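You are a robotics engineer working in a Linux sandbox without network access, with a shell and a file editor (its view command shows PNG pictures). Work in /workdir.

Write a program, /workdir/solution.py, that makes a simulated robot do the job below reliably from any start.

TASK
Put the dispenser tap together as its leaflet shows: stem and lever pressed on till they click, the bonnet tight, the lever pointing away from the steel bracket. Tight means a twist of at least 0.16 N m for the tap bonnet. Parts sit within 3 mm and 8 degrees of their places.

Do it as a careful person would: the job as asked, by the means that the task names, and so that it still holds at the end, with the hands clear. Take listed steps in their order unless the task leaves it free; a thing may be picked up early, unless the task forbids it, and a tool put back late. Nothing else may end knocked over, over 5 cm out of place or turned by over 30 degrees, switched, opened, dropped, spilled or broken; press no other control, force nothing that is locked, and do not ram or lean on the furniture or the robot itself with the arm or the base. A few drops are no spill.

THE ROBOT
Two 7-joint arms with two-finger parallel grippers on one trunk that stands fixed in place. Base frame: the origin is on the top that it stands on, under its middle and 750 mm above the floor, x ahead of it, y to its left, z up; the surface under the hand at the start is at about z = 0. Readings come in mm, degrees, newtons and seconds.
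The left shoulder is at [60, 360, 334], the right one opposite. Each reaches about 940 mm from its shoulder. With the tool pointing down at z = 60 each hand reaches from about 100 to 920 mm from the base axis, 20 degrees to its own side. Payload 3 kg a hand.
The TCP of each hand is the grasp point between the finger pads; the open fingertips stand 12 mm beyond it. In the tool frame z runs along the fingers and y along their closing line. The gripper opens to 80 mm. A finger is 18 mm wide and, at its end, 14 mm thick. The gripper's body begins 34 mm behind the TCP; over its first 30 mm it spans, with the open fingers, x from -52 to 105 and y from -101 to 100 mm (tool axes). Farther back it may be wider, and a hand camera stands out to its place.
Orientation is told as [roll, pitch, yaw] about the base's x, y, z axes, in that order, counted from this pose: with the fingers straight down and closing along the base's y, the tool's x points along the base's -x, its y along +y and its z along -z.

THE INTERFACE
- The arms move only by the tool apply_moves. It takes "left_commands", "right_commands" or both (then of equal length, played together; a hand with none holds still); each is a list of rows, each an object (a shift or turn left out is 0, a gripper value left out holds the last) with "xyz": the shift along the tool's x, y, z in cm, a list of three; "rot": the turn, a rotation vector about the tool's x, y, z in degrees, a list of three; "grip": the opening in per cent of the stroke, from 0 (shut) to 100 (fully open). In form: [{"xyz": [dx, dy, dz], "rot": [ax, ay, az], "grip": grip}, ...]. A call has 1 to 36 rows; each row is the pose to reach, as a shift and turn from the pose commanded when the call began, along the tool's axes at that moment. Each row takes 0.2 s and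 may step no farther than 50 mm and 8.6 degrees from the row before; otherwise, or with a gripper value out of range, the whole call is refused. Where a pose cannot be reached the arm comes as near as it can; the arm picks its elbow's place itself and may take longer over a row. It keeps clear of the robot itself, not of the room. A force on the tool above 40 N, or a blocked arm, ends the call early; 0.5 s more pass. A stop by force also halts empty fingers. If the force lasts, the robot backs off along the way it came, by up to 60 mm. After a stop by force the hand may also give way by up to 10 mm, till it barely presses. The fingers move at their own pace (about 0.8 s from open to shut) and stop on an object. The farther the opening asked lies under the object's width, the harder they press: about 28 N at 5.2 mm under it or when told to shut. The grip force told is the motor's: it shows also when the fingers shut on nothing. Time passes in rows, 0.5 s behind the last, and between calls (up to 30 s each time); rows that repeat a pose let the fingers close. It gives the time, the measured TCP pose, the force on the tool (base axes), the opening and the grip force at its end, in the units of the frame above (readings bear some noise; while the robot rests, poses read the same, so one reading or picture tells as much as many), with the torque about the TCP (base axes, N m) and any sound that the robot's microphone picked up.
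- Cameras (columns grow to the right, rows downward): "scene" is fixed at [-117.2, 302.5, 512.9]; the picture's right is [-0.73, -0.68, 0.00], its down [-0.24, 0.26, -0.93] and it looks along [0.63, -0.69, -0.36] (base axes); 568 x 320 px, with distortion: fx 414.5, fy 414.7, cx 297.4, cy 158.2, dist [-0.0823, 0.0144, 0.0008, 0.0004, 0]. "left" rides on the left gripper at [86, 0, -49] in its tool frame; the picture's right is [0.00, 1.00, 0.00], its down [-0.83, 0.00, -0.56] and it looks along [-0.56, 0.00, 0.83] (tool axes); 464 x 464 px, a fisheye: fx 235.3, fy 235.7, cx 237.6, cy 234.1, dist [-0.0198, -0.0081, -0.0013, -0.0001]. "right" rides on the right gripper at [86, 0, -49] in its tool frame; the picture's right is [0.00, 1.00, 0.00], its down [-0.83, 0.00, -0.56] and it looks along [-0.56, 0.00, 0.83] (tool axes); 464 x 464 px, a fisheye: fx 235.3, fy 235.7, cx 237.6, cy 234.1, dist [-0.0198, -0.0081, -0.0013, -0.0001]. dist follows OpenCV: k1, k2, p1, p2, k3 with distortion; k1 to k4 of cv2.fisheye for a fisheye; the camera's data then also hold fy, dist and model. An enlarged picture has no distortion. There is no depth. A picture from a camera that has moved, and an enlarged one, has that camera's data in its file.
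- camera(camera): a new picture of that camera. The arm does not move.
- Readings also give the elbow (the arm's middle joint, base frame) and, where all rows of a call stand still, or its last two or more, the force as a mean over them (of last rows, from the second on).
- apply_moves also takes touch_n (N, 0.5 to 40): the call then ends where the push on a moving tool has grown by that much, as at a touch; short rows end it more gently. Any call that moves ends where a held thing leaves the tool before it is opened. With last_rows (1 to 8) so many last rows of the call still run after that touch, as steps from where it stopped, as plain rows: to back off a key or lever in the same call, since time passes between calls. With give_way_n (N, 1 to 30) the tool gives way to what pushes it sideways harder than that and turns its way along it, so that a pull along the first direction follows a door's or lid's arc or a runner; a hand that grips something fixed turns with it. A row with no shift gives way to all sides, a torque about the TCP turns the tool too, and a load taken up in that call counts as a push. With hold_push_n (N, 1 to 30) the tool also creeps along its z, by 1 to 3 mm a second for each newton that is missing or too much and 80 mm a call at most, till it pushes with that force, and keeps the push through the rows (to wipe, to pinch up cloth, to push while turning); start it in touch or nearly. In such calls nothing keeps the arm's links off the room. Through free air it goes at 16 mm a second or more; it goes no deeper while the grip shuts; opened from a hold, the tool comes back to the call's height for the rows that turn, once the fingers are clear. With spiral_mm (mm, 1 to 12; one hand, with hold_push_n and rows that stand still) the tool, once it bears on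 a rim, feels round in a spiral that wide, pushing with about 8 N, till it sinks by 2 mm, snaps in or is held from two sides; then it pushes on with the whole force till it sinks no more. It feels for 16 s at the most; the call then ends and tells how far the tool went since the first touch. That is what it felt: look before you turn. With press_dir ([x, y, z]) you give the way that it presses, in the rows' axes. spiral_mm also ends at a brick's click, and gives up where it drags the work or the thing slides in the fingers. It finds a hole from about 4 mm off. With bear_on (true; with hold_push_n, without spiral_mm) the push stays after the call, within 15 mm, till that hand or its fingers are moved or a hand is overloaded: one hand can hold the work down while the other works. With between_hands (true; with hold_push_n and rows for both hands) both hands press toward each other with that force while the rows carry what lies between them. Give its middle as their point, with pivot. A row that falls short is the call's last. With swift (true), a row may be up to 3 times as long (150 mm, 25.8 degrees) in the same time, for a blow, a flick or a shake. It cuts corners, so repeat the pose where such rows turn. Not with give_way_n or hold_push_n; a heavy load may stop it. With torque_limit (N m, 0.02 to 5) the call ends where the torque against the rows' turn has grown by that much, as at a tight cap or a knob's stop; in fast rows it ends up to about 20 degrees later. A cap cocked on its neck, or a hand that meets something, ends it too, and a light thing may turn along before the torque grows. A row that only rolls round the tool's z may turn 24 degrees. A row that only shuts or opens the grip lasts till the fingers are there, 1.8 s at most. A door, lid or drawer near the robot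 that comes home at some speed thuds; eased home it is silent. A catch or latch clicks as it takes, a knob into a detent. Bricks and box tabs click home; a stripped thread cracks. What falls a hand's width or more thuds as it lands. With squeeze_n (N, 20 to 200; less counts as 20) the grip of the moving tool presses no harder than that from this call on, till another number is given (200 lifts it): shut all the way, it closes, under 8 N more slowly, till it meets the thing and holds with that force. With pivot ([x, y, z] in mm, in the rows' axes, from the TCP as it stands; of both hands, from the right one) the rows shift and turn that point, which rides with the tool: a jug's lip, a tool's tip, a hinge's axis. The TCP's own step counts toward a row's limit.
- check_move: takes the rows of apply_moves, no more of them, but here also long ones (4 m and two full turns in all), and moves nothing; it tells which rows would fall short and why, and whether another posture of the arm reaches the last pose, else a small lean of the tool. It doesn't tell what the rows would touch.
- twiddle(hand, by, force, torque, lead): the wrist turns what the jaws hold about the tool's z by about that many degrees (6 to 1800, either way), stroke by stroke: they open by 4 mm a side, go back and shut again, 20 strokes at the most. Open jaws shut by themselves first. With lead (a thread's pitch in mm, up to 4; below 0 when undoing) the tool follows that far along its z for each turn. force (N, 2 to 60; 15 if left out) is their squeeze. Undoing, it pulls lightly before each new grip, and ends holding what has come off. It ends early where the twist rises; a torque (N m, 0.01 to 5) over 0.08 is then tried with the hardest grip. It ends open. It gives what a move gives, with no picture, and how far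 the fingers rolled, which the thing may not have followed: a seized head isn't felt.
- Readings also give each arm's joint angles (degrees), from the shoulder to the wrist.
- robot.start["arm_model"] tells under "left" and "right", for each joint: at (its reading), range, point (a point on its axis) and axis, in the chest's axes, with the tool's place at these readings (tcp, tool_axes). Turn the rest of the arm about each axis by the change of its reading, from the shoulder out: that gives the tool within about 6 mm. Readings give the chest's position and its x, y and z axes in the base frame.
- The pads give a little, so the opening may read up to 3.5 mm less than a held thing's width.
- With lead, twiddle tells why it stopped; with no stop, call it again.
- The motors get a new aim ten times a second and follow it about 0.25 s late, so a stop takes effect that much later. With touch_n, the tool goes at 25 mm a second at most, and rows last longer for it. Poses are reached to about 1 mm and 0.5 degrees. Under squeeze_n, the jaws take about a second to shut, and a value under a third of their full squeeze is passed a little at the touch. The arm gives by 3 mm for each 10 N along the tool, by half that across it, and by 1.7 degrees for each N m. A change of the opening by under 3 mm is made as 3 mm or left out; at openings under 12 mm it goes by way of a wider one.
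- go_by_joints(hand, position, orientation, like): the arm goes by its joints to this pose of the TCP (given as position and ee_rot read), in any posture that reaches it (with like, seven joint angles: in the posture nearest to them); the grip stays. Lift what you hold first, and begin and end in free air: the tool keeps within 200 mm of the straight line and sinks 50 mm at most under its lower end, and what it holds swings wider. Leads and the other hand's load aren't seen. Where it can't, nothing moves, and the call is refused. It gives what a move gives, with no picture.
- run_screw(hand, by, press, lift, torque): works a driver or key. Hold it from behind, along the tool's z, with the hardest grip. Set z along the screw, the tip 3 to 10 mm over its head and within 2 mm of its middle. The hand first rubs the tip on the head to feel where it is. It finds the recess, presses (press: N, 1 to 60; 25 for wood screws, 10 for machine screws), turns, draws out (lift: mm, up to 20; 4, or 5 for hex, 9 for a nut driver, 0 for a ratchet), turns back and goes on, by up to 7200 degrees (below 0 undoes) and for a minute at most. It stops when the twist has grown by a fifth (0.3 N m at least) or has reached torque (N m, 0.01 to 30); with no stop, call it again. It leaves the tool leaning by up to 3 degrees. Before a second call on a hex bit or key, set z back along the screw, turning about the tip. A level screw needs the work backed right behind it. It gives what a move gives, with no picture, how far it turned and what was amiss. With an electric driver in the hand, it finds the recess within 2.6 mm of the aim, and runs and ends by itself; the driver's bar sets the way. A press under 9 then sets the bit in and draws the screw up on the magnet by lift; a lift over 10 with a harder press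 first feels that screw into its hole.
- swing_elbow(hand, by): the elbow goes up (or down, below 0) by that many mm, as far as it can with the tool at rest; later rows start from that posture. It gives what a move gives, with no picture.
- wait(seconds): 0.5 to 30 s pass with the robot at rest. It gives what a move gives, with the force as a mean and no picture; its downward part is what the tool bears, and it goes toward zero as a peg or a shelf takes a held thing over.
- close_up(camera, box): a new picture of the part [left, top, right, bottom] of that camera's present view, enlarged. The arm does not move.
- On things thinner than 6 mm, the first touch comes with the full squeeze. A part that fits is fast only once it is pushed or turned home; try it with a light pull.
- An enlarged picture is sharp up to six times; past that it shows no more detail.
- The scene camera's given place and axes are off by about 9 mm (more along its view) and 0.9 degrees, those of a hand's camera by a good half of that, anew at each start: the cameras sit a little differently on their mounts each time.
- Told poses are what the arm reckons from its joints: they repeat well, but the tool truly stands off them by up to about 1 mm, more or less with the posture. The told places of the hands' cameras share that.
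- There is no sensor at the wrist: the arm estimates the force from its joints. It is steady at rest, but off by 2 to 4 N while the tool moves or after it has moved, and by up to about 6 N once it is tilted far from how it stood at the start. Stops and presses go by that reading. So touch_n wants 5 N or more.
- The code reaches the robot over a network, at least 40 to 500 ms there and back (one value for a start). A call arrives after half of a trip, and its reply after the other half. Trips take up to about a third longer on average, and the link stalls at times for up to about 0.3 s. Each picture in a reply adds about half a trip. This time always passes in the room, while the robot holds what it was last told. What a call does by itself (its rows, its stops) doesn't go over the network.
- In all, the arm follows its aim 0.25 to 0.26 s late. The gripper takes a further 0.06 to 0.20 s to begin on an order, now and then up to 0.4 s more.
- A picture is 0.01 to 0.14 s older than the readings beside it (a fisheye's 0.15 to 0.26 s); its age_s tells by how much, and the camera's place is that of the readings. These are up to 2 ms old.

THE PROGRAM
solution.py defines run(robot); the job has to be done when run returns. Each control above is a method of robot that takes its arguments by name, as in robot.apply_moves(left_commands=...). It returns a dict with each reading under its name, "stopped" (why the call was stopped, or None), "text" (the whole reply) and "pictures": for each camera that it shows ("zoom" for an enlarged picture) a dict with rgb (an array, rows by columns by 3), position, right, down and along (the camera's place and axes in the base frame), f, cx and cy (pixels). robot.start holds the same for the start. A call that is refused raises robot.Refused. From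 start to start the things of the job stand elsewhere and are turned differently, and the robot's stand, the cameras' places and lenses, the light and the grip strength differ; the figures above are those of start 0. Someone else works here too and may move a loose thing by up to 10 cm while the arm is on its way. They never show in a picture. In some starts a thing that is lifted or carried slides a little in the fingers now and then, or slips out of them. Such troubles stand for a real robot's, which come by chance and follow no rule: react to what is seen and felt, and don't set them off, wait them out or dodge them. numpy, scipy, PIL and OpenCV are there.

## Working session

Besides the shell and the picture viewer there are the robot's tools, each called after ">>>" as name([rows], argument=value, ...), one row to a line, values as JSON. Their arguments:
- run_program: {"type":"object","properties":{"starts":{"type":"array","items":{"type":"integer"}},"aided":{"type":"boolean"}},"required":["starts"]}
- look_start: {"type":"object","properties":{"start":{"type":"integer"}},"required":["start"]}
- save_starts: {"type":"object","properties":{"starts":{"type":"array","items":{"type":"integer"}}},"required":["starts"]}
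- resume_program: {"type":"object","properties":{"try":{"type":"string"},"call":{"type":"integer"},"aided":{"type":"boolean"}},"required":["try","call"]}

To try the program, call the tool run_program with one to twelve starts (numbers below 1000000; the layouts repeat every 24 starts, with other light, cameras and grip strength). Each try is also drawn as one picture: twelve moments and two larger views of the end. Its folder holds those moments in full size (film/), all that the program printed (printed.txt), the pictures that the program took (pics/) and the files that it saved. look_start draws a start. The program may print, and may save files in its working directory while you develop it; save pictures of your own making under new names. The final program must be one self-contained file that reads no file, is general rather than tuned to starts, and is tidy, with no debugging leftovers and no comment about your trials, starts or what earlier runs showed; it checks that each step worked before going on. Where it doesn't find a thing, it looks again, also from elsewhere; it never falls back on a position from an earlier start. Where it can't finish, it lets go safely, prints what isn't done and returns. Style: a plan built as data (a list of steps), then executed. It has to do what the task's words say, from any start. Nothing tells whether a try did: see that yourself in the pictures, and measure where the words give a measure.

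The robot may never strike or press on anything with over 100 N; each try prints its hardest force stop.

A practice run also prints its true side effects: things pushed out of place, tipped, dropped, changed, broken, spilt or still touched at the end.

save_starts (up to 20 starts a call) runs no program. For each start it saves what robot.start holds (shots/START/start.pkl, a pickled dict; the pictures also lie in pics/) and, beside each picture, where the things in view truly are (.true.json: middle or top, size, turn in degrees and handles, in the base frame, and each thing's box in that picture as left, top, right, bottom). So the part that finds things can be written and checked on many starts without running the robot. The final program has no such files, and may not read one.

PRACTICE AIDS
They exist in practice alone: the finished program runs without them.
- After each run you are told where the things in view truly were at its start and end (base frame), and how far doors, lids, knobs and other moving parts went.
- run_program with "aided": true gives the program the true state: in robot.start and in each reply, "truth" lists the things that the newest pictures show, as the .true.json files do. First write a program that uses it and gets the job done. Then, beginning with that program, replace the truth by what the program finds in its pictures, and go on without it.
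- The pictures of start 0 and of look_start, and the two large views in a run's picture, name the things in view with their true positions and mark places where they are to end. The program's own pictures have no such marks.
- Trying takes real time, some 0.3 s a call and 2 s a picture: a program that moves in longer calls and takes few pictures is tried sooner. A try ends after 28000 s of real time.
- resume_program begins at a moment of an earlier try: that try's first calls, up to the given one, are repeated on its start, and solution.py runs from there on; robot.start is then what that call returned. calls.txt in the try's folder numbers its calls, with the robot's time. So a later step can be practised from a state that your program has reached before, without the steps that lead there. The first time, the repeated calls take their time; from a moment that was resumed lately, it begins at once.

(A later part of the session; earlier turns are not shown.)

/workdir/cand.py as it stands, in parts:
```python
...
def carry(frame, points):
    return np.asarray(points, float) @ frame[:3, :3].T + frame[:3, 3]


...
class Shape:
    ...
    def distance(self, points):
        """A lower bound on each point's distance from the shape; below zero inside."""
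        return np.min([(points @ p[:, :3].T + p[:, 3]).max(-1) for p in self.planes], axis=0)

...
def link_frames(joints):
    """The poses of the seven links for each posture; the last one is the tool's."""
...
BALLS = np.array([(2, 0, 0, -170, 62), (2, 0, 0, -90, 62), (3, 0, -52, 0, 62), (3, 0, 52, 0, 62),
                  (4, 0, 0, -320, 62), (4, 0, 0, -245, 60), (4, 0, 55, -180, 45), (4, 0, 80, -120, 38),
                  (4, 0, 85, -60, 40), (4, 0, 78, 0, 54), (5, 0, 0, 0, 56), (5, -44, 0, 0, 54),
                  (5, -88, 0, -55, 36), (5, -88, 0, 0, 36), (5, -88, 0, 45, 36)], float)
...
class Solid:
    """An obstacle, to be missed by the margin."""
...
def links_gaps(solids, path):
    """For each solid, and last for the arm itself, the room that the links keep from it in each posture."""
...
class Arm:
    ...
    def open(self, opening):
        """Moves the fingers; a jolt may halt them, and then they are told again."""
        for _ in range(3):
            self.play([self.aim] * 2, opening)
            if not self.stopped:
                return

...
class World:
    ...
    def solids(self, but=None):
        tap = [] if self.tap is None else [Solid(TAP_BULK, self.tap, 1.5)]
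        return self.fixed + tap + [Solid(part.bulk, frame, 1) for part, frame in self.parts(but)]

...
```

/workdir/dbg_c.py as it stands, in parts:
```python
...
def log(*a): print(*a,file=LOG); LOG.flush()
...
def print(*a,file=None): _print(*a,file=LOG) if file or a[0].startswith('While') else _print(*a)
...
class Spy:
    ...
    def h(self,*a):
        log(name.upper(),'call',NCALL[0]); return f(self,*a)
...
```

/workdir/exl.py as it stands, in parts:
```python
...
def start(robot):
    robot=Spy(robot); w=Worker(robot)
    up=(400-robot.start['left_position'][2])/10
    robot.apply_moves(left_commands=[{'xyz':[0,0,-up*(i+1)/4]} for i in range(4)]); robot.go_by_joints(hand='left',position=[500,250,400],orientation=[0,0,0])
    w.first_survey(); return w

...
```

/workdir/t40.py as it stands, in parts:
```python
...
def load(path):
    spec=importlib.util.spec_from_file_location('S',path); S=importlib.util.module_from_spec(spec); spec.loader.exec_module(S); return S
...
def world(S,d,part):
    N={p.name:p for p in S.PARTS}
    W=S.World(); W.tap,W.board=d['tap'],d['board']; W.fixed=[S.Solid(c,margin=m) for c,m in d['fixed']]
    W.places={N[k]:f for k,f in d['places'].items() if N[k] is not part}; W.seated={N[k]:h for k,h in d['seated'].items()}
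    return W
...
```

```bash
cd /workdir && cat src/d_kinematics.py; cat runs/04[5-9]*/log.txt runs/05*/log.txt | grep -o " dev [0-9]*" | sort | uniq -c | sort -k3 -n | awk '{printf "%s:%s ",$3,$1}'; echo; cat runs/04[5-9]*/log.txt runs/05*/log.txt | grep -c REFUSED;  cat runs/04[5-9]*/log.txt runs/05*/log.txt | grep  REFUSED | cut -c1-130 | sort | uniq -c | sort -rn | head
```

```text
# ---------------------------------------------------------------- the right arm's kinematics

SHOULDER = np.array([60.0, -360, 334])
LINKS = np.array([SHOULDER, (0, 0, 0), (0, 0, 316), (82.5, 0, 0), (-82.5, 0, 384), (0, 0, 0), (-88, 0, 207)])
JOINT_AXES = (2, 1, 2, 1, 2, 1, 2)
JOINT_RANGE = np.array([(-164, 164), (-99, 99), (-164, 164), (6, 174), (-164, 164), (-33, 179), (-209, 119)])


def about(axis, radians):
    """A stack of turns about one coordinate axis."""
    i, j = (axis + 1) % 3, (axis + 2) % 3
    out = np.zeros(np.shape(radians) + (3, 3))
    out[..., axis, axis] = 1
    out[..., i, i] = out[..., j, j] = np.cos(radians)
    out[..., j, i] = np.sin(radians)
    out[..., i, j] = -out[..., j, i]
    return out


def link_frames(joints):
    """The poses of the seven links for each posture; the last one is the tool's."""
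    joints = np.radians(joints)
    frames = np.zeros(joints.shape + (4, 4))
    frames[..., 3, 3] = 1
    place, axes = np.zeros(3), np.eye(3)
    for i, (link, axis) in enumerate(zip(LINKS, JOINT_AXES)):
        place = place + axes @ link
        axes = axes @ about(axis, joints[..., i])
        frames[..., i, :3, :3], frames[..., i, :3, 3] = axes, place
    return frames


def tool_at(joints):
    return link_frames(joints)[..., 6, :, :]


def joint_room(joints):
    """Degrees left to the nearest joint limit."""
    return np.minimum(joints - JOINT_RANGE[:, 0], JOINT_RANGE[:, 1] - joints).min(-1)


def postures(tool, step=4):
    """Postures that put the tool at that pose, sampled along the last joint."""
    q7 = np.radians(np.arange(*JOINT_RANGE[6], step)).repeat(2)
    branch = np.resize([1, -1], len(q7))
    wrist_axes = tool[:3, :3] @ about(2, -q7)
    reach = SHOULDER - tool[:3, 3] + wrist_axes @ LINKS[6]
    upper, lower = LINKS[2] + LINKS[3], LINKS[4]
    a, b, far = np.linalg.norm(upper), np.linalg.norm(lower), np.linalg.norm(reach, axis=1)
    with np.errstate(invalid="ignore"):
        q4 = np.radians(angle(upper, lower)) + np.arccos((far ** 2 - a * a - b * b) / (2 * a * b))
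        back = -about(1, -q4) @ upper - lower
        x, y, z = np.einsum("nji,nj->in", wrist_axes, reach)
        q6 = branch * np.arccos(back[:, 2] / np.hypot(x, z)) - np.arctan2(x, z)
    q5 = np.arctan2(0, back[:, 0]) - np.arctan2(y, np.cos(q6) * x + np.sin(q6) * z)
    m = wrist_axes @ (about(1, q4) @ about(2, q5) @ about(1, q6)).transpose(0, 2, 1)
    q1, q3 = np.arctan2(m[:, 1, 2], m[:, 0, 2]), np.arctan2(m[:, 2, 1], -m[:, 2, 0])
    q2 = np.arctan2(np.hypot(m[:, 0, 2], m[:, 1, 2]), m[:, 2, 2])
    found = np.degrees(np.r_[np.c_[q1, q2, q3, q4, q5, q6, q7], np.c_[q1 + np.pi, -q2, q3 + np.pi, q4, q5, q6, q7]])
    middle = JOINT_RANGE.mean(1)
    found = wrap(found - middle) + middle
    return found[joint_room(found) > 0]


def between(start, goal, step, turn_step):
    """Poses along the straight way from one pose to another, the goal included."""
    way = difference(start, goal)
    count = int(max(np.linalg.norm(way[:3]) / step, np.linalg.norm(way[3:]) / turn_step)) + 1
    return [nudged(start, way * (i + 1) / count) for i in range(count)]


def follow(joints, tools):
    """The postures that the arm takes, with the least joint motion, along a row of tool poses."""
    path = []
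    for tool in tools:
        for _ in range(3):
            frames = link_frames(joints)
            axes = frames[np.arange(7), :3, JOINT_AXES]
            slopes = np.c_[np.cross(axes, frames[6, :3, 3] - frames[:, :3, 3]) / 300, axes].T
            left = difference(frames[6], tool) / np.repeat([300, np.degrees(1)], 3)
            joints = joints + np.degrees(slopes.T @ np.linalg.solve(slopes @ slopes.T + 1e-4 * np.eye(6), left))
        path.append(joints)
0:187 1:360 2:230 3:209 4:102 5:54 6:30 7:14 8:19 9:12 10:10 11:6 12:1 13:5 14:2 15:1 17:2 20:1 23:1 25:2 33:1 36:1 
22
      2 REFUSED go_by_joints it found no way there; nothing moved [ -71.7   10.8   91.4  153.7  -25.8   67.4 -130.6]
      1 REFUSED go_by_joints it found no way there; nothing moved [-57.   20.7  84.3 148.3 154.2 -20.8 -26.6]
      1 REFUSED go_by_joints it found no way there; nothing moved [-54.4 -16.   59.8 150.8  74.3  37.8  14.3]
      1 REFUSED go_by_joints it found no way there; nothing moved [-43.9 -10.   92.8 154.3 101.9  18.2 -88.8]
      1 REFUSED go_by_joints it found no way there; nothing moved [-38.5   0.8  35.8 146.  110.9   8.8  51.8]
      1 REFUSED go_by_joints it found no way there; nothing moved [-19.8 -11.1  64.5 156.1  79.1  28.1 -57.9]
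      1 REFUSED go_by_joints it found no way there; nothing moved [ 96.6 -23.  -91.4 154.7 -28.9  60.9  18.8]
      1 REFUSED go_by_joints it found no way there; nothing moved [ 89.5   6.2 -99.  147.  121.6  -0.5  10.8]
      1 REFUSED go_by_joints it found no way there; nothing moved [ 61.4   8.  -41.5 165.6 102.3  -2.9  -9.5]
      1 REFUSED go_by_joints it found no way there; nothing moved [ 55.8  -3.3 -25.8 160.5 150.6 -22.6 102.1]
```

```bash
cd /workdir && ls runs/055_start190/*.pkl | grep state; cat > t45.py <<'EOF'
from t40 import *
S=load('cand.py')
d=pickle.load(open('runs/055_start190/state165.pkl','rb')); W=world(S,d,S.SPRING)
print(W.fixed[1].shape.points[::2])
for q in ([-116,36,122,161,-40,59,-183],[-122,38,127,162,-42,57,-184],[-105,41,134,163,-64,56,-167]):
    q=np.array([q],float); fr=S.link_frames(q); h=fr[:,S.BALLS[:,0].astype(int)]
    balls=((h[...,:3,:3]@S.BALLS[:,1:4,None])[...,0]+h[...,:3,3])[0]
    print(q,'gaps',S.links_gaps(W.solids(),q)[:,0])
    print(np.c_[balls,S.BALLS[:,4]][:8].round().tolist()); print('elbow',fr[0,3,:3,3])
EOF
python3 t45.py; sed -n 195,206p runs/055_start190/log.txt | cut -c1-200; grep -n "^22[5-9] \|^230 " runs/055_start190/calls.txt
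```

```text
runs/055_start190/state0.pkl
runs/055_start190/state165.pkl
runs/055_start190/state235.pkl
runs/055_start190/state289.pkl
runs/055_start190/state3.pkl
runs/055_start190/state34.pkl
runs/055_start190/state455.pkl
runs/055_start190/state502.pkl
runs/055_start190/state76.pkl
[[-641.5 -941.     0. ]
 [-640.  -641.     0. ]
 [1158.5 -950.     0. ]
 [1160.  -650.     0. ]]
[[-116.   36.  122.  161.  -40.   59. -183.]] gaps [40.  -3.9 40.  40.  40.  40.  40.  40.  40.  40.  40.  40.  40.  40.  40. ]
[[22.0, -437.0, 452.0, 62.0], [2.0, -479.0, 517.0, 62.0], [66.0, -570.0, 589.0, 62.0], [48.0, -482.0, 641.0, 62.0], [160.0, -507.0, 619.0, 62.0], [201.0, -469.0, 569.0, 60.0], [201.0, -395.0, 527.0, 45.0], [218.0, -346.0, 488.0, 38.0]]
elbow [  57.  -525.8  615.3]
[[-122.   38.  127.  162.  -42.   57. -184.]] gaps [40.  -5.2 40.  40.  40.  40.  40.  40.  40.  40.  40.  40.  40.  40.  40. ]
[[12.0, -436.0, 449.0, 62.0], [-14.0, -478.0, 512.0, 62.0], [43.0, -571.0, 588.0, 62.0], [24.0, -482.0, 639.0, 62.0], [136.0, -510.0, 622.0, 62.0], [181.0, -474.0, 574.0, 60.0], [184.0, -400.0, 531.0, 45.0], [203.0, -352.0, 492.0, 38.0]]
elbow [  33.5 -526.7  613.6]
[[-105.   41.  134.  163.  -64.   56. -167.]] gaps [40.  -4.2 40.  40.  40.  40.  40.  40.  40.  40.  40.  40.  40.  40.  28.3]
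[[35.0, -453.0, 444.0, 62.0], [22.0, -503.0, 505.0, 62.0], [102.0, -570.0, 586.0, 62.0], [47.0, -497.0, 635.0, 62.0], [162.0, -479.0, 627.0, 62.0], [193.0, -427.0, 582.0, 60.0], [169.0, -370.0, 523.0, 45.0], [171.0, -323.0, 478.0, 38.0]]
elbow [  74.9 -533.8  610.1]
#189 t300 ap 9  [ 419.4 -614.2   58.8]  F [-0.5  0.9 -3.5] 0.0 op 12.5 40   
#190 t308 go   [ 416.5 -549.8   93.6] [41,15,-59,158,24,12,65] F [0.2 0.6 0. ] -0.07 op 12.5 40  dev 1  
#191 t310 go   [ 404.3 -458.1  112.3] [43,-6,-60,164,49,17,39] F [-0.3 -1.1 -0.3] -0.03 op 12.5 40  dev 3  
#192 t312 go   [ 374.5 -271.5  132. ] [37,-9,-30,162,27,38,8] F [ 0.5 -2.   1.4] -0.12 op 12.5 41  dev 2  
#193 t314 go   [ 271.5 -205.1  148.8] [31,-12,1,161,8,60,-24] F [ 0.7 -0.9 -2.4] 0.12 op 12.5 40  dev 1  
#194 t315 go   [ 284.3 -259.   123.7] [-4,-4,32,158,-3,62,-60] F [-1.3  0.4 -1.5] 0.3 op 12.5 40  dev 1  
REFUSED go_by_joints it found no way there; nothing moved [ -71.7   10.8   91.4  153.7  -25.8   67.4 -130.6]
#195 t318 go   [ 293.4 -286.1  111.4] [-35,3,58,156,-14,65,-95] F [-1.6  1.8 -1.8] 0.23 op 12.5 40  dev 3  
REFUSED go_by_joints it found no way there; nothing moved [ -71.7   10.8   91.4  153.7  -25.8   67.4 -130.6]
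#196 t319 go   [ 305.9 -291.5  114.2] [-50,6,72,155,-19,66,-113] F [-2.3  1.4 -2.7] 0.14 op 12.5 40  dev 4  
#197 t321 go   [ 326.2 -296.9  127.4] [-71,14,90,153,-28,69,-128] F [-1.8  1.2 -4. ] 0.16 op 12.5 39  dev 3  
#198 t323 go   [ 339.6 -312.8  130.9] [-86,29,98,156,-44,69,-173] F [-2.2  0.9 -2.1] 0.1 op 12.5 41  dev 2  
225:225 354.3 s apply_moves
226:226 355.9 s apply_moves
227:227 357.9 s go_by_joints
228:228 359.9 s go_by_joints
229:229 361.1 s apply_moves
230:230 362.8 s go_by_joints
```

View /workdir/runs/055_start190/film.png

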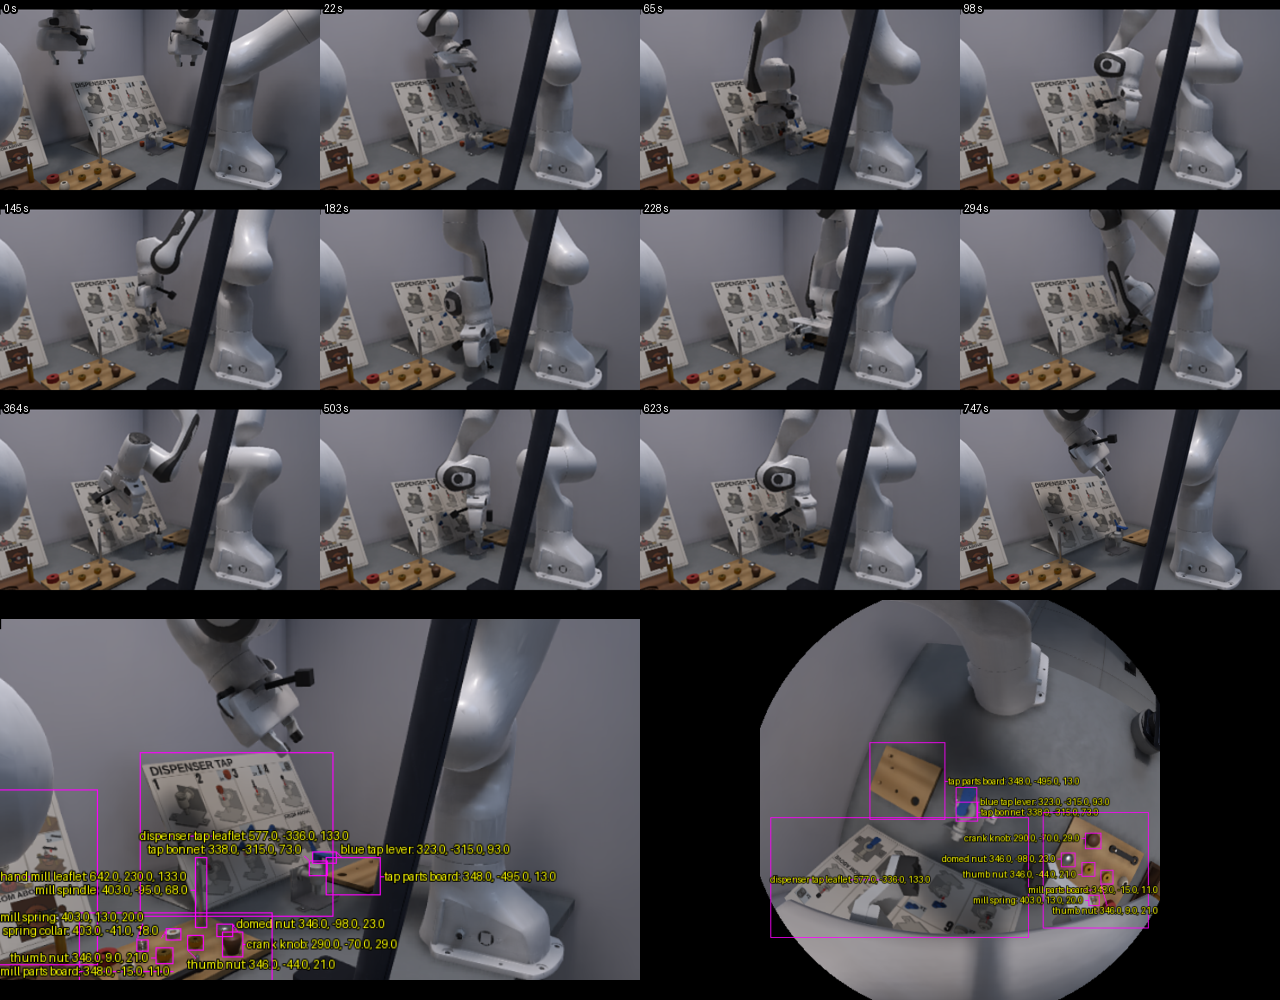

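```bash
cd /workdir && cat > t46.py <<'EOF'
from t40 import *
import re
S=load('cand.py')
rows=[]
for d in sorted(glob.glob('runs/0[45]*_start*')):
    if not eval(sys.argv[1],{'r':int(d[5:8])}): continue
    fs=sorted(glob.glob(d+'/state*.pkl'),key=lambda f:int(f.split('state')[-1][:-4]))
    if len(fs)<3: continue
    s=pickle.load(open(fs[-1],'rb'))
    if not s['fixed']: continue
    wall=S.Solid(s['fixed'][1][0])
    for l in open(d+'/log.txt'):
        m=re.match(r'#(\d+) t\d+ go .*?\] (\[[-0-9,]+\]) F.*dev (\d+)',l)
        if m:
            q=np.array(eval(m[2]),float); f=S.link_frames(q)[3]
            a=np.radians(np.arange(0,360,15)); pts=np.vstack([np.c_[37*np.cos(a),np.full(24,s_*94),37*np.sin(a)] for s_ in (-1,1)])
            g=wall.shape.distance(S.carry(f,pts)).min()-18
            b=wall.shape.distance(S.carry(f,[(0,52,0),(0,-52,0)])).min()-62
            rows.append((g,b,d[5:],int(m[1]),int(m[3]),q.astype(int).tolist()))
rows.sort(); print(len(rows),len({r[2] for r in rows}),[sum(r[0]<k for r in rows) for k in (0,5,10,15,20,30,40,60)])
for r in rows[:25]: print('%.0f %.0f'%r[:2],*r[2:])
EOF
python3 t46.py "r>=40"
```

```text
3003 42 [np.int64(0), np.int64(3), np.int64(4), np.int64(12), np.int64(30), np.int64(66), np.int64(119), np.int64(316)]
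0 11 055_start190 228 36 [-122, 38, 127, 162, -42, 57, -184]
1 12 055_start190 230 5 [-105, 41, 134, 163, -64, 56, -167]
1 13 055_start190 227 5 [-116, 36, 122, 161, -40, 59, -183]
7 18 055_start199 229 2 [-58, 22, 85, 149, 152, -21, -24]
12 23 040_start127 226 2 [-57, 22, 84, 148, 152, -22, -25]
12 23 050_start154 446 4 [-65, 24, 105, 162, 57, 10, -49]
14 25 050_start154 460 4 [-60, 25, 100, 154, 150, -17, -126]
14 25 041_start132 203 5 [-105, 17, 132, 152, 151, -26, 27]
14 26 041_start133 91 1 [-51, 23, 79, 149, 146, -19, -18]
14 20 040_start124 162 1 [-27, 14, 12, 162, 86, 85, 4]
14 23 050_start154 124 25 [-120, 16, 138, 145, 143, -30, 24]
15 25 040_start117 246 3 [-100, 16, 124, 156, 151, -21, 24]
15 24 050_start154 443 6 [-95, 14, 113, 159, -37, 32, -52]
15 27 041_start136 55 2 [-51, 22, 78, 149, 149, -19, -21]
15 25 050_start155 265 5 [93, -27, -99, 153, 141, -20, -32]
15 27 050_start157 127 2 [39, -36, 12, 168, 12, 40, -159]
16 28 050_start154 445 3 [-72, 21, 110, 163, 26, 11, -55]
16 24 041_start134 112 5 [-50, 17, 62, 155, 148, -19, -2]
16 27 050_start163 120 0 [-104, 41, 144, 151, -24, 56, -29]
17 28 050_start157 54 1 [-51, 23, 80, 149, 146, -19, -18]
17 28 050_start154 459 2 [-47, 30, 87, 156, 146, -7, -84]
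17 29 050_start160 54 3 [-50, 22, 78, 149, 148, -19, -20]
18 29 041_start134 111 2 [-73, 17, 100, 154, 151, -19, -9]
18 30 041_start125 54 0 [-51, 22, 79, 150, 147, -19, -19]
19 30 050_start154 448 1 [-56, 25, 96, 160, 106, 8, -46]
```

```bash
cd /workdir && cat > solution.py <<'EOF'
def run(robot):
    print([l for l in robot.start["text"].splitlines() if not l.strip().startswith(("left","chest"))])
EOF
awk '{d=$2-p; p=$2; printf "%s:%s:%.1f ", $1, substr($4,1,2), d}' runs/054_start199/calls.txt | fold -w 220
```

```text
1:wa:1.1 2:ap:2.2 3:go:2.8 4:ap:1.4 5:cl:0.1 6:ap:1.5 7:cl:0.1 8:go:1.7 9:ca:0.1 10:cl:0.1 11:cl:0.2 12:cl:0.1 13:cl:0.3 14:cl:0.1 15:cl:0.2 16:cl:0.1 17:go:1.7 18:ca:0.1 19:cl:0.1 20:cl:0.2 21:cl:0.1 22:cl:0.2 23:cl:0.2
 24:cl:0.1 25:cl:0.2 26:go:2.2 27:ca:0.1 28:cl:0.1 29:cl:0.2 30:cl:0.2 31:cl:0.1 32:cl:0.2 33:cl:0.2 34:cl:0.1 35:ap:14.9 36:go:2.5 37:go:1.4 38:ap:1.0 39:cl:0.2 40:ap:1.6 41:cl:0.1 42:ap:1.9 43:ap:1.4 44:ap:1.2 45:ap:1.
7 46:cl:0.1 47:ap:3.2 48:go:1.9 49:go:1.7 50:go:1.4 51:go:1.2 52:go:1.4 53:ap:1.0 54:cl:0.1 55:ap:1.7 56:ap:1.0 57:cl:0.1 58:ap:1.8 59:ap:1.2 60:ap:1.0 61:ap:1.0 62:ap:1.0 63:ap:1.0 64:ap:1.0 65:ap:1.0 66:ap:1.0 67:ap:1.
2 68:ap:1.8 69:ap:1.5 70:go:1.0 71:ap:1.0 72:cl:0.1 73:ap:16.7 74:go:1.5 75:go:1.9 76:go:1.7 77:go:1.8 78:go:1.2 79:ap:1.0 80:cl:0.1 81:ap:1.7 82:cl:0.1 83:ap:1.8 84:ap:1.4 85:ap:1.2 86:ap:1.4 87:cl:0.1 88:ap:3.0 89:go:1
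1.8 90:go:1.7 91:go:1.7 92:go:1.6 93:go:1.2 94:ap:1.0 95:cl:0.1 96:ap:1.8 97:ap:1.6 98:ap:1.4 99:ap:1.2 100:ap:1.4 101:ap:1.0 102:ap:2.4 103:ap:3.4 104:go:3.0 105:go:1.7 106:go:4.6 107:go:1.7 108:go:1.9 109:ap:1.0 110:cl
:0.1 111:ap:1.6 112:cl:0.1 113:ap:1.8 114:ap:1.4 115:ap:1.2 116:ap:1.4 117:cl:0.1 118:ap:2.8 119:go:3.9 120:go:1.6 121:go:1.4 122:go:1.7 123:go:2.0 124:go:1.8 125:go:1.7 126:go:1.4 127:go:2.0 128:go:1.6 129:ap:1.0 130:cl
:0.1 131:ap:1.3 132:ap:1.0 133:cl:0.1 134:ap:1.6 135:ap:1.1 136:ap:1.1 137:ap:0.9 138:ap:1.1 139:ap:1.0 140:ap:1.0 141:ap:1.0 142:ap:1.0 143:ap:1.0 144:ap:1.0 145:ap:1.0 146:ap:1.0 147:ap:1.0 148:ap:1.0 149:ap:1.0 150:ap
:1.0 151:ap:1.0 152:ap:1.0 153:ap:1.0 154:ap:1.2 155:ap:2.0 156:ap:1.5 157:go:2.1 158:go:1.6 159:go:2.5 160:ap:1.0 161:cl:0.1 162:ap:2.1 163:go:2.4 164:go:1.5 165:go:1.1 166:ap:1.0 167:cl:0.1 168:ap:1.6 169:cl:0.1 170:ap
:1.9 171:ap:1.4 172:ap:1.2 173:ap:1.4 174:cl:0.1 175:ap:3.2 176:go:2.1 177:go:2.0 178:ap:1.0 179:cl:0.1 180:ap:1.7 181:ap:1.0 182:cl:0.1 183:ap:1.7 184:ap:1.0 185:ap:1.0 186:ap:1.0 187:ap:1.0 188:ap:1.0 189:ap:1.0 190:ap
:1.0 191:ap:1.0 192:ap:1.1 193:ap:1.0 194:ap:1.0 195:ap:1.0 196:ap:1.0 197:ap:1.0 198:ap:1.0 199:ap:1.0 200:ap:1.0 201:ap:1.0 202:ap:1.0 203:ap:1.2 204:ap:2.4 205:ap:1.4 206:go:1.1 207:ap:1.0 208:cl:0.1 209:ap:1.7 210:go
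:2.0 211:go:2.0 212:go:1.5 213:ap:1.0 214:cl:0.1 215:ap:1.7 216:cl:0.1 217:ap:1.8 218:ap:1.4 219:ap:1.2 220:ap:1.7 221:cl:0.1 222:ap:3.0 223:go:2.6 224:go:1.6 225:go:1.6 226:go:1.7 227:go:1.8 228:go:1.1 229:ap:1.0 230:cl
:0.1 231:ap:1.6 232:ap:1.0 233:cl:0.1 234:ap:1.8 235:ap:1.0 236:ap:1.0 237:ap:1.0 238:ap:1.0 239:ap:1.0 240:ap:1.0 241:ap:1.0 242:ap:1.0 243:ap:1.0 244:ap:1.0 245:ap:1.0 246:ap:1.0 247:ap:1.0 248:ap:1.0 249:ap:1.0 250:ap
:1.0 251:ap:1.0 252:ap:1.0 253:ap:1.0 254:ap:1.0 255:ap:1.1 256:ap:1.0 257:ap:1.6 258:ap:2.6 259:ap:1.2 260:go:1.8 261:ap:1.1 262:cl:0.1 263:ap:1.8 264:go:1.7 265:go:1.7 266:go:1.6 267:ap:1.0 268:ap:1.7 269:ap:1.6 270:ap
:1.2 271:ap:1.2 272:ap:1.4 273:ap:3.0 274:ap:1.2 275:ap:1.8 276:ap:1.7 277:ap:4.2 278:ap:1.2 279:ap:2.0 280:ap:1.7 281:ap:2.6 282:ap:1.2 283:ap:2.0 284:ap:1.7 285:ap:2.6 286:ap:1.3 287:ap:2.0 288:ap:1.2 289:ap:2.5 290:ap
:1.3 291:ap:2.0 292:ap:1.7 293:ap:2.6 294:ap:1.2 295:ap:2.0 296:ap:1.7 297:ap:2.6 298:ap:1.2 299:ap:2.0 300:ap:1.4 301:ap:3.8 302:ap:1.9 303:ap:2.0 304:ap:1.7 305:ap:3.4 306:ap:1.2 307:ap:2.0 308:ap:1.7 309:ap:2.6 310:ap
:1.3 311:ap:1.9 312:ap:1.9 313:ap:2.2 314:ap:1.0 315:ap:1.0 316:ap:1.1 317:ap:1.0 318:ap:1.0 319:ap:1.0 320:ap:1.0 321:ap:1.0 322:ap:1.2 323:ap:1.0 324:ap:1.0 325:ap:1.0 326:ap:1.0 327:ap:1.0 328:ap:1.1 329:ap:0.9 330:ap
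:1.1 331:ap:1.6 332:ap:1.7 333:ap:1.0 334:ap:1.0 335:ap:1.0 336:ap:1.0 337:ap:1.0 338:ap:1.0 339:ap:1.0 340:ap:1.0 341:ap:1.0 342:ap:1.2 343:ap:1.1 344:ap:1.0 345:ap:1.0 346:ap:1.0 347:ap:1.0 348:ap:1.0 349:ap:1.0 350:ap
:1.0 351:ap:2.7 352:ap:1.2 353:go:1.5 354:go:1.6 355:ap:1.0 356:cl:0.1 357:ap:2.3 358:go:2.3 359:ap:1.8 360:cl:0.1 361:ap:5.1 362:cl:0.1 363:ap:6.2 364:ap:1.1 365:go:1.9 366:go:1.8 367:go:1.7 368:go:1.4 369:go:1.4 370:go
:1.1 371:ap:1.0 372:cl:0.2 373:ap:4.8 374:cl:0.3 375:ap:2.6 376:ap:1.0 377:go:2.9 378:go:2.0 379:go:1.8 380:ap:1.0 381:cl:0.1 382:ap:5.1 383:cl:0.1 384:ap:6.4 385:ap:1.0 386:go:2.1 387:go:2.5 388:go:1.7 389:go:1.4 390:ap
:1.0 391:cl:0.1 392:ap:4.9 393:cl:0.1 394:ap:5.9 395:ap:1.0 396:go:1.3 397:ap:1.1 398:cl:0.1 399:ap:1.7 400:cl:0.3 401:ap:1.9 402:ap:1.4 403:ap:1.2 404:ap:1.2 405:cl:0.1 406:ap:3.1 407:go:1.5 408:go:1.8 409:go:2.5 410:go
:2.3 411:go:2.1 412:go:1.8 413:go:1.8 414:ap:1.0 415:cl:0.1 416:ap:1.5 417:ap:1.0 418:cl:0.1 419:ap:1.8 420:ap:1.2 421:ap:1.0 422:ap:1.0 423:ap:1.0 424:ap:1.0 425:ap:1.0 426:ap:1.2 427:ap:1.0 428:ap:1.0 429:ap:1.0 430:ap
:1.2 431:ap:1.2 432:ap:1.0 433:ap:1.2 434:ap:2.0 435:ap:1.4 436:go:1.5 437:go:1.6 438:go:1.7 439:go:1.5 440:ap:1.0 441:cl:0.2 442:go:3.5 443:go:1.6 
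```

>>> resume_program(try="054_start199", call=443)

```text
start 199: the program ran to its end; ended at 630 s after 0 calls; force stops 1, the hardest at 40 N; side effects: none; picture: runs/056_start199/film.png
truly, at the start (base frame, mm): seal cup middle [420.0, -335.0, 10.0], turned 109.0 degrees; tap spring middle [440.0, -430.0, 6.0], turned -51.0 degrees; valve stem middle [337.0, -489.0, 6.0], turned 18.0 degrees; tap bonnet middle [414.0, -283.0, 10.0], turned 1.0 degrees; blue tap lever middle [245.0, -448.0, 6.0], turned -140.0 degrees; dispenser tap leaflet middle [608.0, -225.0, 133.0], turned -100.0 degrees; tap parts board middle [348.0, -395.0, 13.0], turned -90.0 degrees; mill spindle middle [403.0, 5.0, 68.0], turned -90.0 degrees; spring collar middle [403.0, 59.0, 18.0], turned -90.0 degrees; domed nut middle [346.0, 2.0, 23.0], turned -90.0 degrees; mill spring middle [403.0, 113.0, 20.0], turned -90.0 degrees; thumb nut middle [346.0, 56.0, 21.0], turned -90.0 degrees; grind ring middle [406.0, 167.0, 21.0], turned -90.0 degrees; mill parts board middle [348.0, 85.0, 11.0], turned -90.0 degrees; thumb nut middle [346.0, 109.0, 21.0], turned -90.0 degrees; crank knob middle [290.0, 30.0, 29.0], turned -90.0 degrees
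truly, at the end (base frame, mm): seal cup middle [338.0, -214.0, 56.0], turned 121.0 degrees; tap spring middle [338.0, -214.0, 74.0], turned -20.0 degrees; tap bonnet middle [338.0, -215.0, 73.0], turned -51.0 degrees; blue tap lever middle [323.0, -215.0, 93.0], turned -87.0 degrees; tap parts board middle [348.0, -395.0, 13.0], turned -90.0 degrees; dispenser tap leaflet middle [608.0, -225.0, 133.0], turned -100.0 degrees; hand mill leaflet middle [642.0, 330.0, 133.0], turned -90.0 degrees; mill spindle middle [403.0, 5.0, 68.0], turned -90.0 degrees; domed nut middle [346.0, 2.0, 23.0], turned -90.0 degrees; crank knob middle [290.0, 30.0, 29.0], turned -90.0 degrees; mill case middle [333.0, 300.0, 69.0], turned -90.0 degrees; grind ring middle [406.0, 167.0, 21.0], turned -90.0 degrees; mill spring middle [403.0, 113.0, 20.0], turned -90.0 degrees; thumb nut middle [346.0, 56.0, 21.0], turned -90.0 degrees; cone burr middle [342.0, 165.0, 23.0], turned -90.0 degrees; spring collar middle [403.0, 59.0, 18.0], turned -90.0 degrees
['clock: 630.2', 'right_position: [338.1, -243.0, 313.9]', 'right_ee_rot: [-18.0, 33.5, 14.5]', 'right_wrist_force: [2.4, -0.8, -2.8]', 'right_torque: [-0.24, 0.32, -0.23]', 'right_opening: 60.1', 'right_grip_force: 0.0', 'right_joint angles: [10.9, -19.1, 17.5, 139.8, -6.0, 94.3, 7.2]', 'right_elbow: [25.8, -341.2, 657.9]', 'head pan, tilt: [-38.7, 52.8]', 'stops so far: 1, the hardest at 40 N']
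```

>>> resume_program(try="054_start199", call=301)

```text
start 199: the program ran to its end; ended at 418 s after 0 calls; force stops 1, the hardest at 40 N; side effects: tap bonnet is still touched; picture: runs/057_start199/film.png
truly, at the start (base frame, mm): seal cup middle [420.0, -335.0, 10.0], turned 109.0 degrees; tap spring middle [440.0, -430.0, 6.0], turned -51.0 degrees; valve stem middle [337.0, -489.0, 6.0], turned 18.0 degrees; tap bonnet middle [414.0, -283.0, 10.0], turned 1.0 degrees; blue tap lever middle [245.0, -448.0, 6.0], turned -140.0 degrees; dispenser tap leaflet middle [608.0, -225.0, 133.0], turned -100.0 degrees; tap parts board middle [348.0, -395.0, 13.0], turned -90.0 degrees; mill spindle middle [403.0, 5.0, 68.0], turned -90.0 degrees; spring collar middle [403.0, 59.0, 18.0], turned -90.0 degrees; domed nut middle [346.0, 2.0, 23.0], turned -90.0 degrees; mill spring middle [403.0, 113.0, 20.0], turned -90.0 degrees; thumb nut middle [346.0, 56.0, 21.0], turned -90.0 degrees; grind ring middle [406.0, 167.0, 21.0], turned -90.0 degrees; mill parts board middle [348.0, 85.0, 11.0], turned -90.0 degrees; thumb nut middle [346.0, 109.0, 21.0], turned -90.0 degrees; crank knob middle [290.0, 30.0, 29.0], turned -90.0 degrees
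truly, at the end (base frame, mm): seal cup middle [338.0, -214.0, 56.0], turned 118.0 degrees; tap spring middle [338.0, -214.0, 74.0], turned -22.0 degrees; valve stem middle [338.0, -214.0, 77.0], turned -126.0 degrees; tap bonnet middle [338.0, -215.0, 75.0], turned -53.0 degrees; blue tap lever middle [245.0, -448.0, 6.0], turned -140.0 degrees; tap parts board middle [348.0, -395.0, 13.0], turned -90.0 degrees; domed nut middle [346.0, 2.0, 23.0], turned -90.0 degrees; mill spindle middle [403.0, 5.0, 68.0], turned -90.0 degrees; crank knob middle [290.0, 30.0, 29.0], turned -90.0 degrees; dispenser tap leaflet middle [608.0, -225.0, 133.0], turned -100.0 degrees; thumb nut middle [346.0, 56.0, 21.0], turned -90.0 degrees; spring collar middle [403.0, 59.0, 18.0], turned -90.0 degrees; mill parts board middle [348.0, 85.0, 11.0], turned -90.0 degrees; thumb nut middle [346.0, 109.0, 21.0], turned -90.0 degrees; mill spring middle [403.0, 113.0, 20.0], turned -90.0 degrees; mill crank middle [288.0, 131.0, 25.0], turned -90.0 degrees
['clock: 418.3', 'right_position: [338.4, -214.1, 80.4]', 'right_ee_rot: [0.1, 0.0, -60.2]', 'right_wrist_force: [1.9, 0.1, -0.1]', 'right_torque: [-0.12, 0.34, 0.05]', 'right_opening: 35.0', 'right_grip_force: 27.1', 'right_joint angles: [-0.3, 20.6, 35.1, 141.0, 151.1, -24.6, -60.1]', 'right_elbow: [233.8, -313.2, 605.9]', "right joints allow a turn about the tool's z of: [190.0, -180.0]", 'head pan, tilt: [-38.7, 52.8]', 'stops so far: 1, the hardest at 40 N']
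```

>>> resume_program(try="054_start199", call=300)

```text
start 199: the program ran to its end; ended at 414 s after 0 calls; force stops 1, the hardest at 40 N; side effects: tap bonnet is still touched; picture: runs/058_start199/film.png
truly, at the start (base frame, mm): seal cup middle [420.0, -335.0, 10.0], turned 109.0 degrees; tap spring middle [440.0, -430.0, 6.0], turned -51.0 degrees; valve stem middle [337.0, -489.0, 6.0], turned 18.0 degrees; tap bonnet middle [414.0, -283.0, 10.0], turned 1.0 degrees; blue tap lever middle [245.0, -448.0, 6.0], turned -140.0 degrees; dispenser tap leaflet middle [608.0, -225.0, 133.0], turned -100.0 degrees; tap parts board middle [348.0, -395.0, 13.0], turned -90.0 degrees; mill spindle middle [403.0, 5.0, 68.0], turned -90.0 degrees; spring collar middle [403.0, 59.0, 18.0], turned -90.0 degrees; domed nut middle [346.0, 2.0, 23.0], turned -90.0 degrees; mill spring middle [403.0, 113.0, 20.0], turned -90.0 degrees; thumb nut middle [346.0, 56.0, 21.0], turned -90.0 degrees; grind ring middle [406.0, 167.0, 21.0], turned -90.0 degrees; mill parts board middle [348.0, 85.0, 11.0], turned -90.0 degrees; thumb nut middle [346.0, 109.0, 21.0], turned -90.0 degrees; crank knob middle [290.0, 30.0, 29.0], turned -90.0 degrees
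truly, at the end (base frame, mm): seal cup middle [338.0, -214.0, 56.0], turned 118.0 degrees; tap spring middle [338.0, -214.0, 74.0], turned -22.0 degrees; valve stem middle [338.0, -214.0, 77.0], turned -126.0 degrees; tap bonnet middle [338.0, -215.0, 75.0], turned 46.0 degrees; tap parts board middle [348.0, -395.0, 13.0], turned -90.0 degrees; domed nut middle [346.0, 2.0, 23.0], turned -90.0 degrees; mill spindle middle [403.0, 5.0, 68.0], turned -90.0 degrees; crank knob middle [290.0, 30.0, 29.0], turned -90.0 degrees; dispenser tap leaflet middle [608.0, -225.0, 133.0], turned -100.0 degrees; thumb nut middle [346.0, 56.0, 21.0], turned -90.0 degrees; spring collar middle [403.0, 59.0, 18.0], turned -90.0 degrees; mill parts board middle [348.0, 85.0, 11.0], turned -90.0 degrees; thumb nut middle [346.0, 109.0, 21.0], turned -90.0 degrees; mill spring middle [403.0, 113.0, 20.0], turned -90.0 degrees; mill crank middle [288.0, 131.0, 25.0], turned -90.0 degrees; hand mill leaflet middle [642.0, 330.0, 133.0], turned -90.0 degrees
['clock: 414.1', 'right_position: [338.5, -214.2, 80.4]', 'right_ee_rot: [0.1, -0.2, 39.7]', 'right_wrist_force: [1.7, -2.3, -0.4]', 'right_mean force: [1.38, -2.01, -0.36]', 'right_torque: [-0.2, 0.1, 0.05]', 'right_opening: 35.0', 'right_grip_force: 27.1', 'right_joint angles: [-21.1, 28.4, 60.3, 145.5, 126.0, -30.7, -134.0]', 'right_elbow: [260.1, -360.0, 593.0]', "right joints allow a turn about the tool's z of: [290.0, -80.0]", 'head pan, tilt: [-38.7, 52.8]', 'stops so far: 1, the hardest at 40 N']
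```

```bash
cd /workdir && grep -n "STEP screw" -A75 runs/055_start199/log.txt | cut -c1-190
```

```text
283:STEP screw the bonnet tight call 263 cpu 66
284-#264 t357 ap 2  [ 341.3 -212.1  133.6]  F [1.  0.1 0.4] 0.03 op 46.2 0   head pan, tilt: [-38.7, 52.8]
285-#265 t358 go   [ 337.7 -211.2  129. ] [-29,8,68,149,148,-21,1] F [1.  0.4 1.5] 0.09 op 46.2 0  dev 1  head pan, tilt: [-38.7, 52.8]
286-#266 t360 go   [ 335.8 -212.3  126.2] [-8,8,48,147,148,-24,-35] F [1.2 0.9 0.4] 0.1 op 46.2 0  dev 0  head pan, tilt: [-38.7, 52.8]
287-#267 t362 go   [ 338.3 -214.4  127.7] [14,9,28,146,148,-27,-71] F [-0.1  0.  -0.5] 0.1 op 46.2 0  dev 1  head pan, tilt: [-38.7, 52.8]
288-#268 t363 ap 2  [ 338.4 -214.3  127.8]  F [ 0.2 -0.3 -0.4] 0.1 op 46.2 0   head pan, tilt: [-38.7, 52.8]
289-#269 t364 ap 5  [ 338.3 -214.4  103.4]  F [ 0.5 -0.8  1.4] 0.11 op 46.2 0   head pan, tilt: [-38.7, 52.8]
290-#270 t366 ap 5 tou=7 [ 338.2 -214.    93.4]  F [ 1.2 -1.   1.9] 0.07 op 46.2 0   head pan, tilt: [-38.7, 52.8]
291-#271 t367 ap 3 tou=7 [ 338.2 -214.4   87.5]  F [1.2 0.  1.1] 0.09 op 46.2 0   head pan, tilt: [-38.7, 52.8]
292-#272 t368 ap 3 tou=7 [ 338.3 -214.2   83.5]  F [ 0.1 -1.   1.1] 0.14 op 46.2 0   head pan, tilt: [-38.7, 52.8]
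293-#273 t370 ap 2  [ 338.5 -214.1   83.4]  F [ 0.7 -0.7  1.2] 0.17 op 35.0 27   head pan, tilt: [-38.7, 52.8]
294-#274 t373 ap 10 tor=0.2 [ 338.6 -214.1   83. ]  F [ 0.9 -0.2 -0.2] 0.13 op 35.0 27   head pan, tilt: [-38.7, 52.8]
295-#275 t374 ap 2  [ 338.7 -214.2   82.9]  F [ 0.8 -1.   0.4] 0.16 op 45.9 0   head pan, tilt: [-38.7, 52.8]
296-#276 t376 ap 6  [ 338.5 -214.3   82.5]  F [ 1.2 -0.3  0.7] 0.2 op 45.9 0   head pan, tilt: [-38.7, 52.8]
297-#277 t377 ap 2  [ 338.5 -214.2   82.5]  F [ 1.8 -0.1  0.5] 0.25 op 35.0 27   head pan, tilt: [-38.7, 52.8]
298-#278 t380 ap 10 tor=0.2 [ 338.6 -214.1   82. ]  F [ 0.3 -1.1  0.2] 0.03 op 35.0 26   head pan, tilt: [-38.7, 52.8]
299-#279 t381 ap 2  [ 338.6 -214.1   82. ]  F [ 0.6 -0.8  0.3] 0.03 op 46.2 0   head pan, tilt: [-38.7, 52.8]
300-#280 t383 ap 7  [ 338.5 -214.2   81.8]  F [0.6 0.5 0.1] 0.1 op 46.2 0   head pan, tilt: [-38.7, 52.8]
301-#281 t385 ap 2  [ 338.5 -214.3   81.9]  F [0.8 0.7 0. ] 0.06 op 35.3 27   head pan, tilt: [-38.7, 52.8]
302-#282 t389 ap 10 tor=0.2 [ 338.5 -214.2   81.5] [-4,21,39,142,148,-25,11] F [ 0.  -0.4  0.2] 0.08 op 35.3 27  STOP stopped in row 9 : the torque grew by the amount asked; the commanded  h
303-#283 t390 ap 2  [ 338.5 -214.2   81.5]  F [-0.6 -0.4  0.6] 0.05 op 35.3 27   head pan, tilt: [-38.7, 52.8]
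304-#284 t391 ap 2  [ 338.5 -214.2   81.5]  F [0.  0.  0.7] 0.24 op 35.3 27   head pan, tilt: [-38.7, 52.8]
305-#285 t392 ap 2  [ 338.5 -214.2   81.5]  F [ 0.5 -0.9  1. ] 0.22 op 35.3 27   head pan, tilt: [-38.7, 52.8]
306-#286 t393 ap 2  [ 338.5 -214.2   81.5]  F [ 1.8 -0.4  0.6] 0.24 op 35.3 27   head pan, tilt: [-38.7, 52.8]
307-#287 t394 ap 2  [ 338.5 -214.2   81.5]  F [ 0.7 -0.1  0.2] 0.14 op 35.3 27   head pan, tilt: [-38.7, 52.8]
308-#288 t395 ap 2  [ 338.7 -213.9   81.4]  F [ 0.3 -1.   0.4] 0.09 op 35.3 27   head pan, tilt: [-38.7, 52.8]
309-#289 t396 ap 2  [ 338.7 -213.9   81.4]  F [0.9 0.  0. ] 0.1 op 35.3 27   head pan, tilt: [-38.7, 52.8]
310-#290 t397 ap 2  [ 338.7 -213.9   81.4]  F [-0.3  0.6  0.7] 0.19 op 35.3 27   head pan, tilt: [-38.7, 52.8]
311-TWIST 0.16
312-#291 t398 ap 2  [ 338.7 -213.9   81.4]  F [0.  0.6 0.6] 0.18 op 46.2 0   head pan, tilt: [-38.7, 52.8]
313-#292 t399 ap 2  [ 338.8 -213.8   81.4]  F [1.1 0.  0.4] -0.02 op 46.2 0   head pan, tilt: [-38.7, 52.8]
314-#293 t400 ap 2  [ 338.9 -213.7   81.4]  F [0.3 0.4 0.3] 0.01 op 46.2 0   head pan, tilt: [-38.7, 52.8]
315-#294 t401 ap 2  [ 339.2 -213.7   81.5]  F [0.4 0.7 0.9] 0.1 op 46.2 0   head pan, tilt: [-38.7, 52.8]
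316-#295 t402 ap 2  [ 338.6 -214.3   81.5]  F [ 0.8 -0.7  1.6] 0.13 op 46.2 0   head pan, tilt: [-38.7, 52.8]
317-#296 t403 ap 2  [ 338.8 -214.3   81.5]  F [-0.4 -0.9  0.7] 0.02 op 46.2 0   head pan, tilt: [-38.7, 52.8]
318-#297 t404 ap 2  [ 338.9 -214.2   81.5]  F [ 0.6  0.1 -0.4] 0.03 op 46.2 0   head pan, tilt: [-38.7, 52.8]
319-#298 t405 ap 2  [ 339.  -214.1   81.6]  F [ 1.1  0.6 -0.6] 0.13 op 46.2 0   head pan, tilt: [-38.7, 52.8]
320-#299 t406 ap 2  [ 339.1 -214.1   81.6]  F [ 0.9  0.  -0.2] 0.12 op 46.2 0   head pan, tilt: [-38.7, 52.8]
321-TWIST 0.09
322-#300 t408 ap 6  [ 338.5 -214.    81.3]  F [0.4 0.2 0.7] 0.08 op 46.2 0   head pan, tilt: [-38.7, 52.8]
323-#301 t409 ap 2  [ 338.6 -213.8   81.3]  F [0.2 0.1 0.7] 0.04 op 35.0 27   head pan, tilt: [-38.7, 52.8]
324-#302 t412 ap 10 tor=0.2 [ 338.7 -213.8   81. ] [-6,22,42,142,144,-25,0] F [ 2.5 -1.7  1.6] 0.01 op 35.0 27  STOP stopped in row 8 : the torque grew by the amount asked; the commanded  he
325-#303 t413 ap 2  [ 338.7 -213.8   81. ]  F [ 0.3 -1.5  0.8] 0.18 op 35.0 27   head pan, tilt: [-38.7, 52.8]
326-#304 t414 ap 2  [ 338.7 -213.8   81. ]  F [0.4 0.3 1.6] 0.13 op 35.0 27   head pan, tilt: [-38.7, 52.8]
327-#305 t415 ap 2  [ 338.7 -213.8   81. ]  F [2.3 0.1 0.6] 0.07 op 35.0 27   head pan, tilt: [-38.7, 52.8]
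328-#306 t416 ap 2  [ 338.7 -213.8   81. ]  F [ 0.5 -1.1  1.3] 0.11 op 35.0 27   head pan, tilt: [-38.7, 52.8]
329-#307 t417 ap 2  [ 338.7 -213.8   80.9]  F [ 0.3 -0.5  0.6] 0.11 op 35.0 27   head pan, tilt: [-38.7, 52.8]
330-#308 t418 ap 2  [ 338.7 -213.8   80.9]  F [ 0.7 -0.7  0.4] 0.08 op 35.0 27   head pan, tilt: [-38.7, 52.8]
331-#309 t419 ap 2  [ 338.8 -213.8   80.9]  F [ 0.1 -0.3  0.6] 0.07 op 35.0 27   head pan, tilt: [-38.7, 52.8]
332-#310 t420 ap 2  [ 338.8 -213.8   80.9]  F [ 1.3 -1.9  0.7] 0.23 op 35.0 27   head pan, tilt: [-38.7, 52.8]
333-TWIST 0.11
334-#311 t421 ap 2  [ 338.7 -213.8   80.9]  F [ 1.2 -1.5  0.6] 0.22 op 45.9 0   head pan, tilt: [-38.7, 52.8]
335-#312 t422 ap 2  [ 338.8 -213.8   80.9]  F [ 0.3 -1.3  0.8] 0.19 op 45.9 0   head pan, tilt: [-38.7, 52.8]
336-#313 t423 ap 2  [ 338.9 -213.7   80.9]  F [-0.4 -1.7 -0.2] 0.18 op 45.9 0   head pan, tilt: [-38.7, 52.8]
337-#314 t424 ap 2  [ 339.  -213.6   80.9]  F [ 0.2 -0.8 -0.6] 0.1 op 45.9 0   head pan, tilt: [-38.7, 52.8]
338-#315 t425 ap 2  [ 339.1 -213.5   80.9]  F [ 0.1 -1.3  0.4] 0.17 op 45.9 0   head pan, tilt: [-38.7, 52.8]
339-#316 t426 ap 2  [ 338.6 -214.3   80.9]  F [0.9 0.1 0.5] 0.11 op 45.9 0   head pan, tilt: [-38.7, 52.8]
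340-#317 t427 ap 2  [ 338.6 -213.8   81. ]  F [ 1.5 -0.8 -0.5] 0.18 op 45.9 0   head pan, tilt: [-38.7, 52.8]
341-#318 t428 ap 2  [ 338.8 -213.8   81. ]  F [ 0.5 -0.1 -0.3] 0.14 op 45.9 0   head pan, tilt: [-38.7, 52.8]
342-#319 t430 ap 2  [ 338.9 -213.6   81. ]  F [ 1.   0.3 -0.4] 0.12 op 45.9 0   head pan, tilt: [-38.7, 52.8]
343-TWIST 0.14
344-#320 t431 ap 5  [ 339.  -213.5   81.3]  F [ 0.1  0.2 -0.4] 0.05 op 45.9 0   head pan, tilt: [-38.7, 52.8]
345-#321 t432 ap 2  [ 338.7 -214.    81.3]  F [ 0.1 -0.3 -0.3] 0.07 op 35.3 27   head pan, tilt: [-38.7, 52.8]
346-#322 t436 ap 10 tor=0.2 [ 338.4 -214.3   80.8]  F [ 0.8 -0.2  0.2] 0.13 op 35.3 27   head pan, tilt: [-38.7, 52.8]
347-#323 t437 ap 2  [ 338.4 -214.3   80.8]  F [1.2 0.  0.2] 0.12 op 46.5 0   head pan, tilt: [-38.7, 52.8]
348-#324 t439 ap 7  [ 338.5 -214.1   80.6]  F [ 0.8 -0.1 -0.1] 0.13 op 46.5 0   head pan, tilt: [-38.7, 52.8]
349-#325 t440 ap 2  [ 338.5 -214.2   80.7]  F [ 1.2 -0.7  0.1] 0.17 op 35.0 27   head pan, tilt: [-38.7, 52.8]
350-#326 t443 ap 10 tor=0.2 [ 338.5 -214.2   80.3]  F [ 0.3 -0.6  1.5] 0.02 op 35.0 27   head pan, tilt: [-38.7, 52.8]
351-#327 t444 ap 2  [ 338.6 -213.8   80.2]  F [ 0.3 -0.4  0.4] 0.12 op 45.9 0   head pan, tilt: [-38.7, 52.8]
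352-#328 t446 ap 7  [ 338.1 -213.9   80.4]  F [ 0.4 -0.1  0.2] 0.19 op 45.9 0   head pan, tilt: [-38.7, 52.8]
353-#329 t448 ap 2  [ 338.3 -213.7   80.3]  F [1.6 0.9 0.9] 0.07 op 35.3 27   head pan, tilt: [-38.7, 52.8]
354-#330 t451 ap 10 tor=0.2 [ 338.9 -213.7   79.9]  F [ 1.3  1.2 -0.5] 0.04 op 35.3 27   head pan, tilt: [-38.7, 52.8]
355-#331 t452 ap 2  [ 338.4 -214.6   80. ]  F [ 1.  -0.1  0.3] 0.14 op 46.2 0   head pan, tilt: [-38.7, 52.8]
356-#332 t454 ap 7  [ 338.2 -213.8   80.3]  F [ 1.4 -0.6 -0.8] 0.17 op 46.2 0   head pan, tilt: [-38.7, 52.8]
357-#333 t456 ap 2  [ 338.2 -213.8   80.3]  F [ 1.5 -0.9 -0.3] 0.14 op 35.3 27   head pan, tilt: [-38.7, 52.8]
358-#334 t458 ap 10 tor=0.2 [ 339.  -213.8   79.9]  F [-0.1 -0.2 -0.2] 0.22 op 35.0 27   head pan, tilt: [-38.7, 52.8]
```

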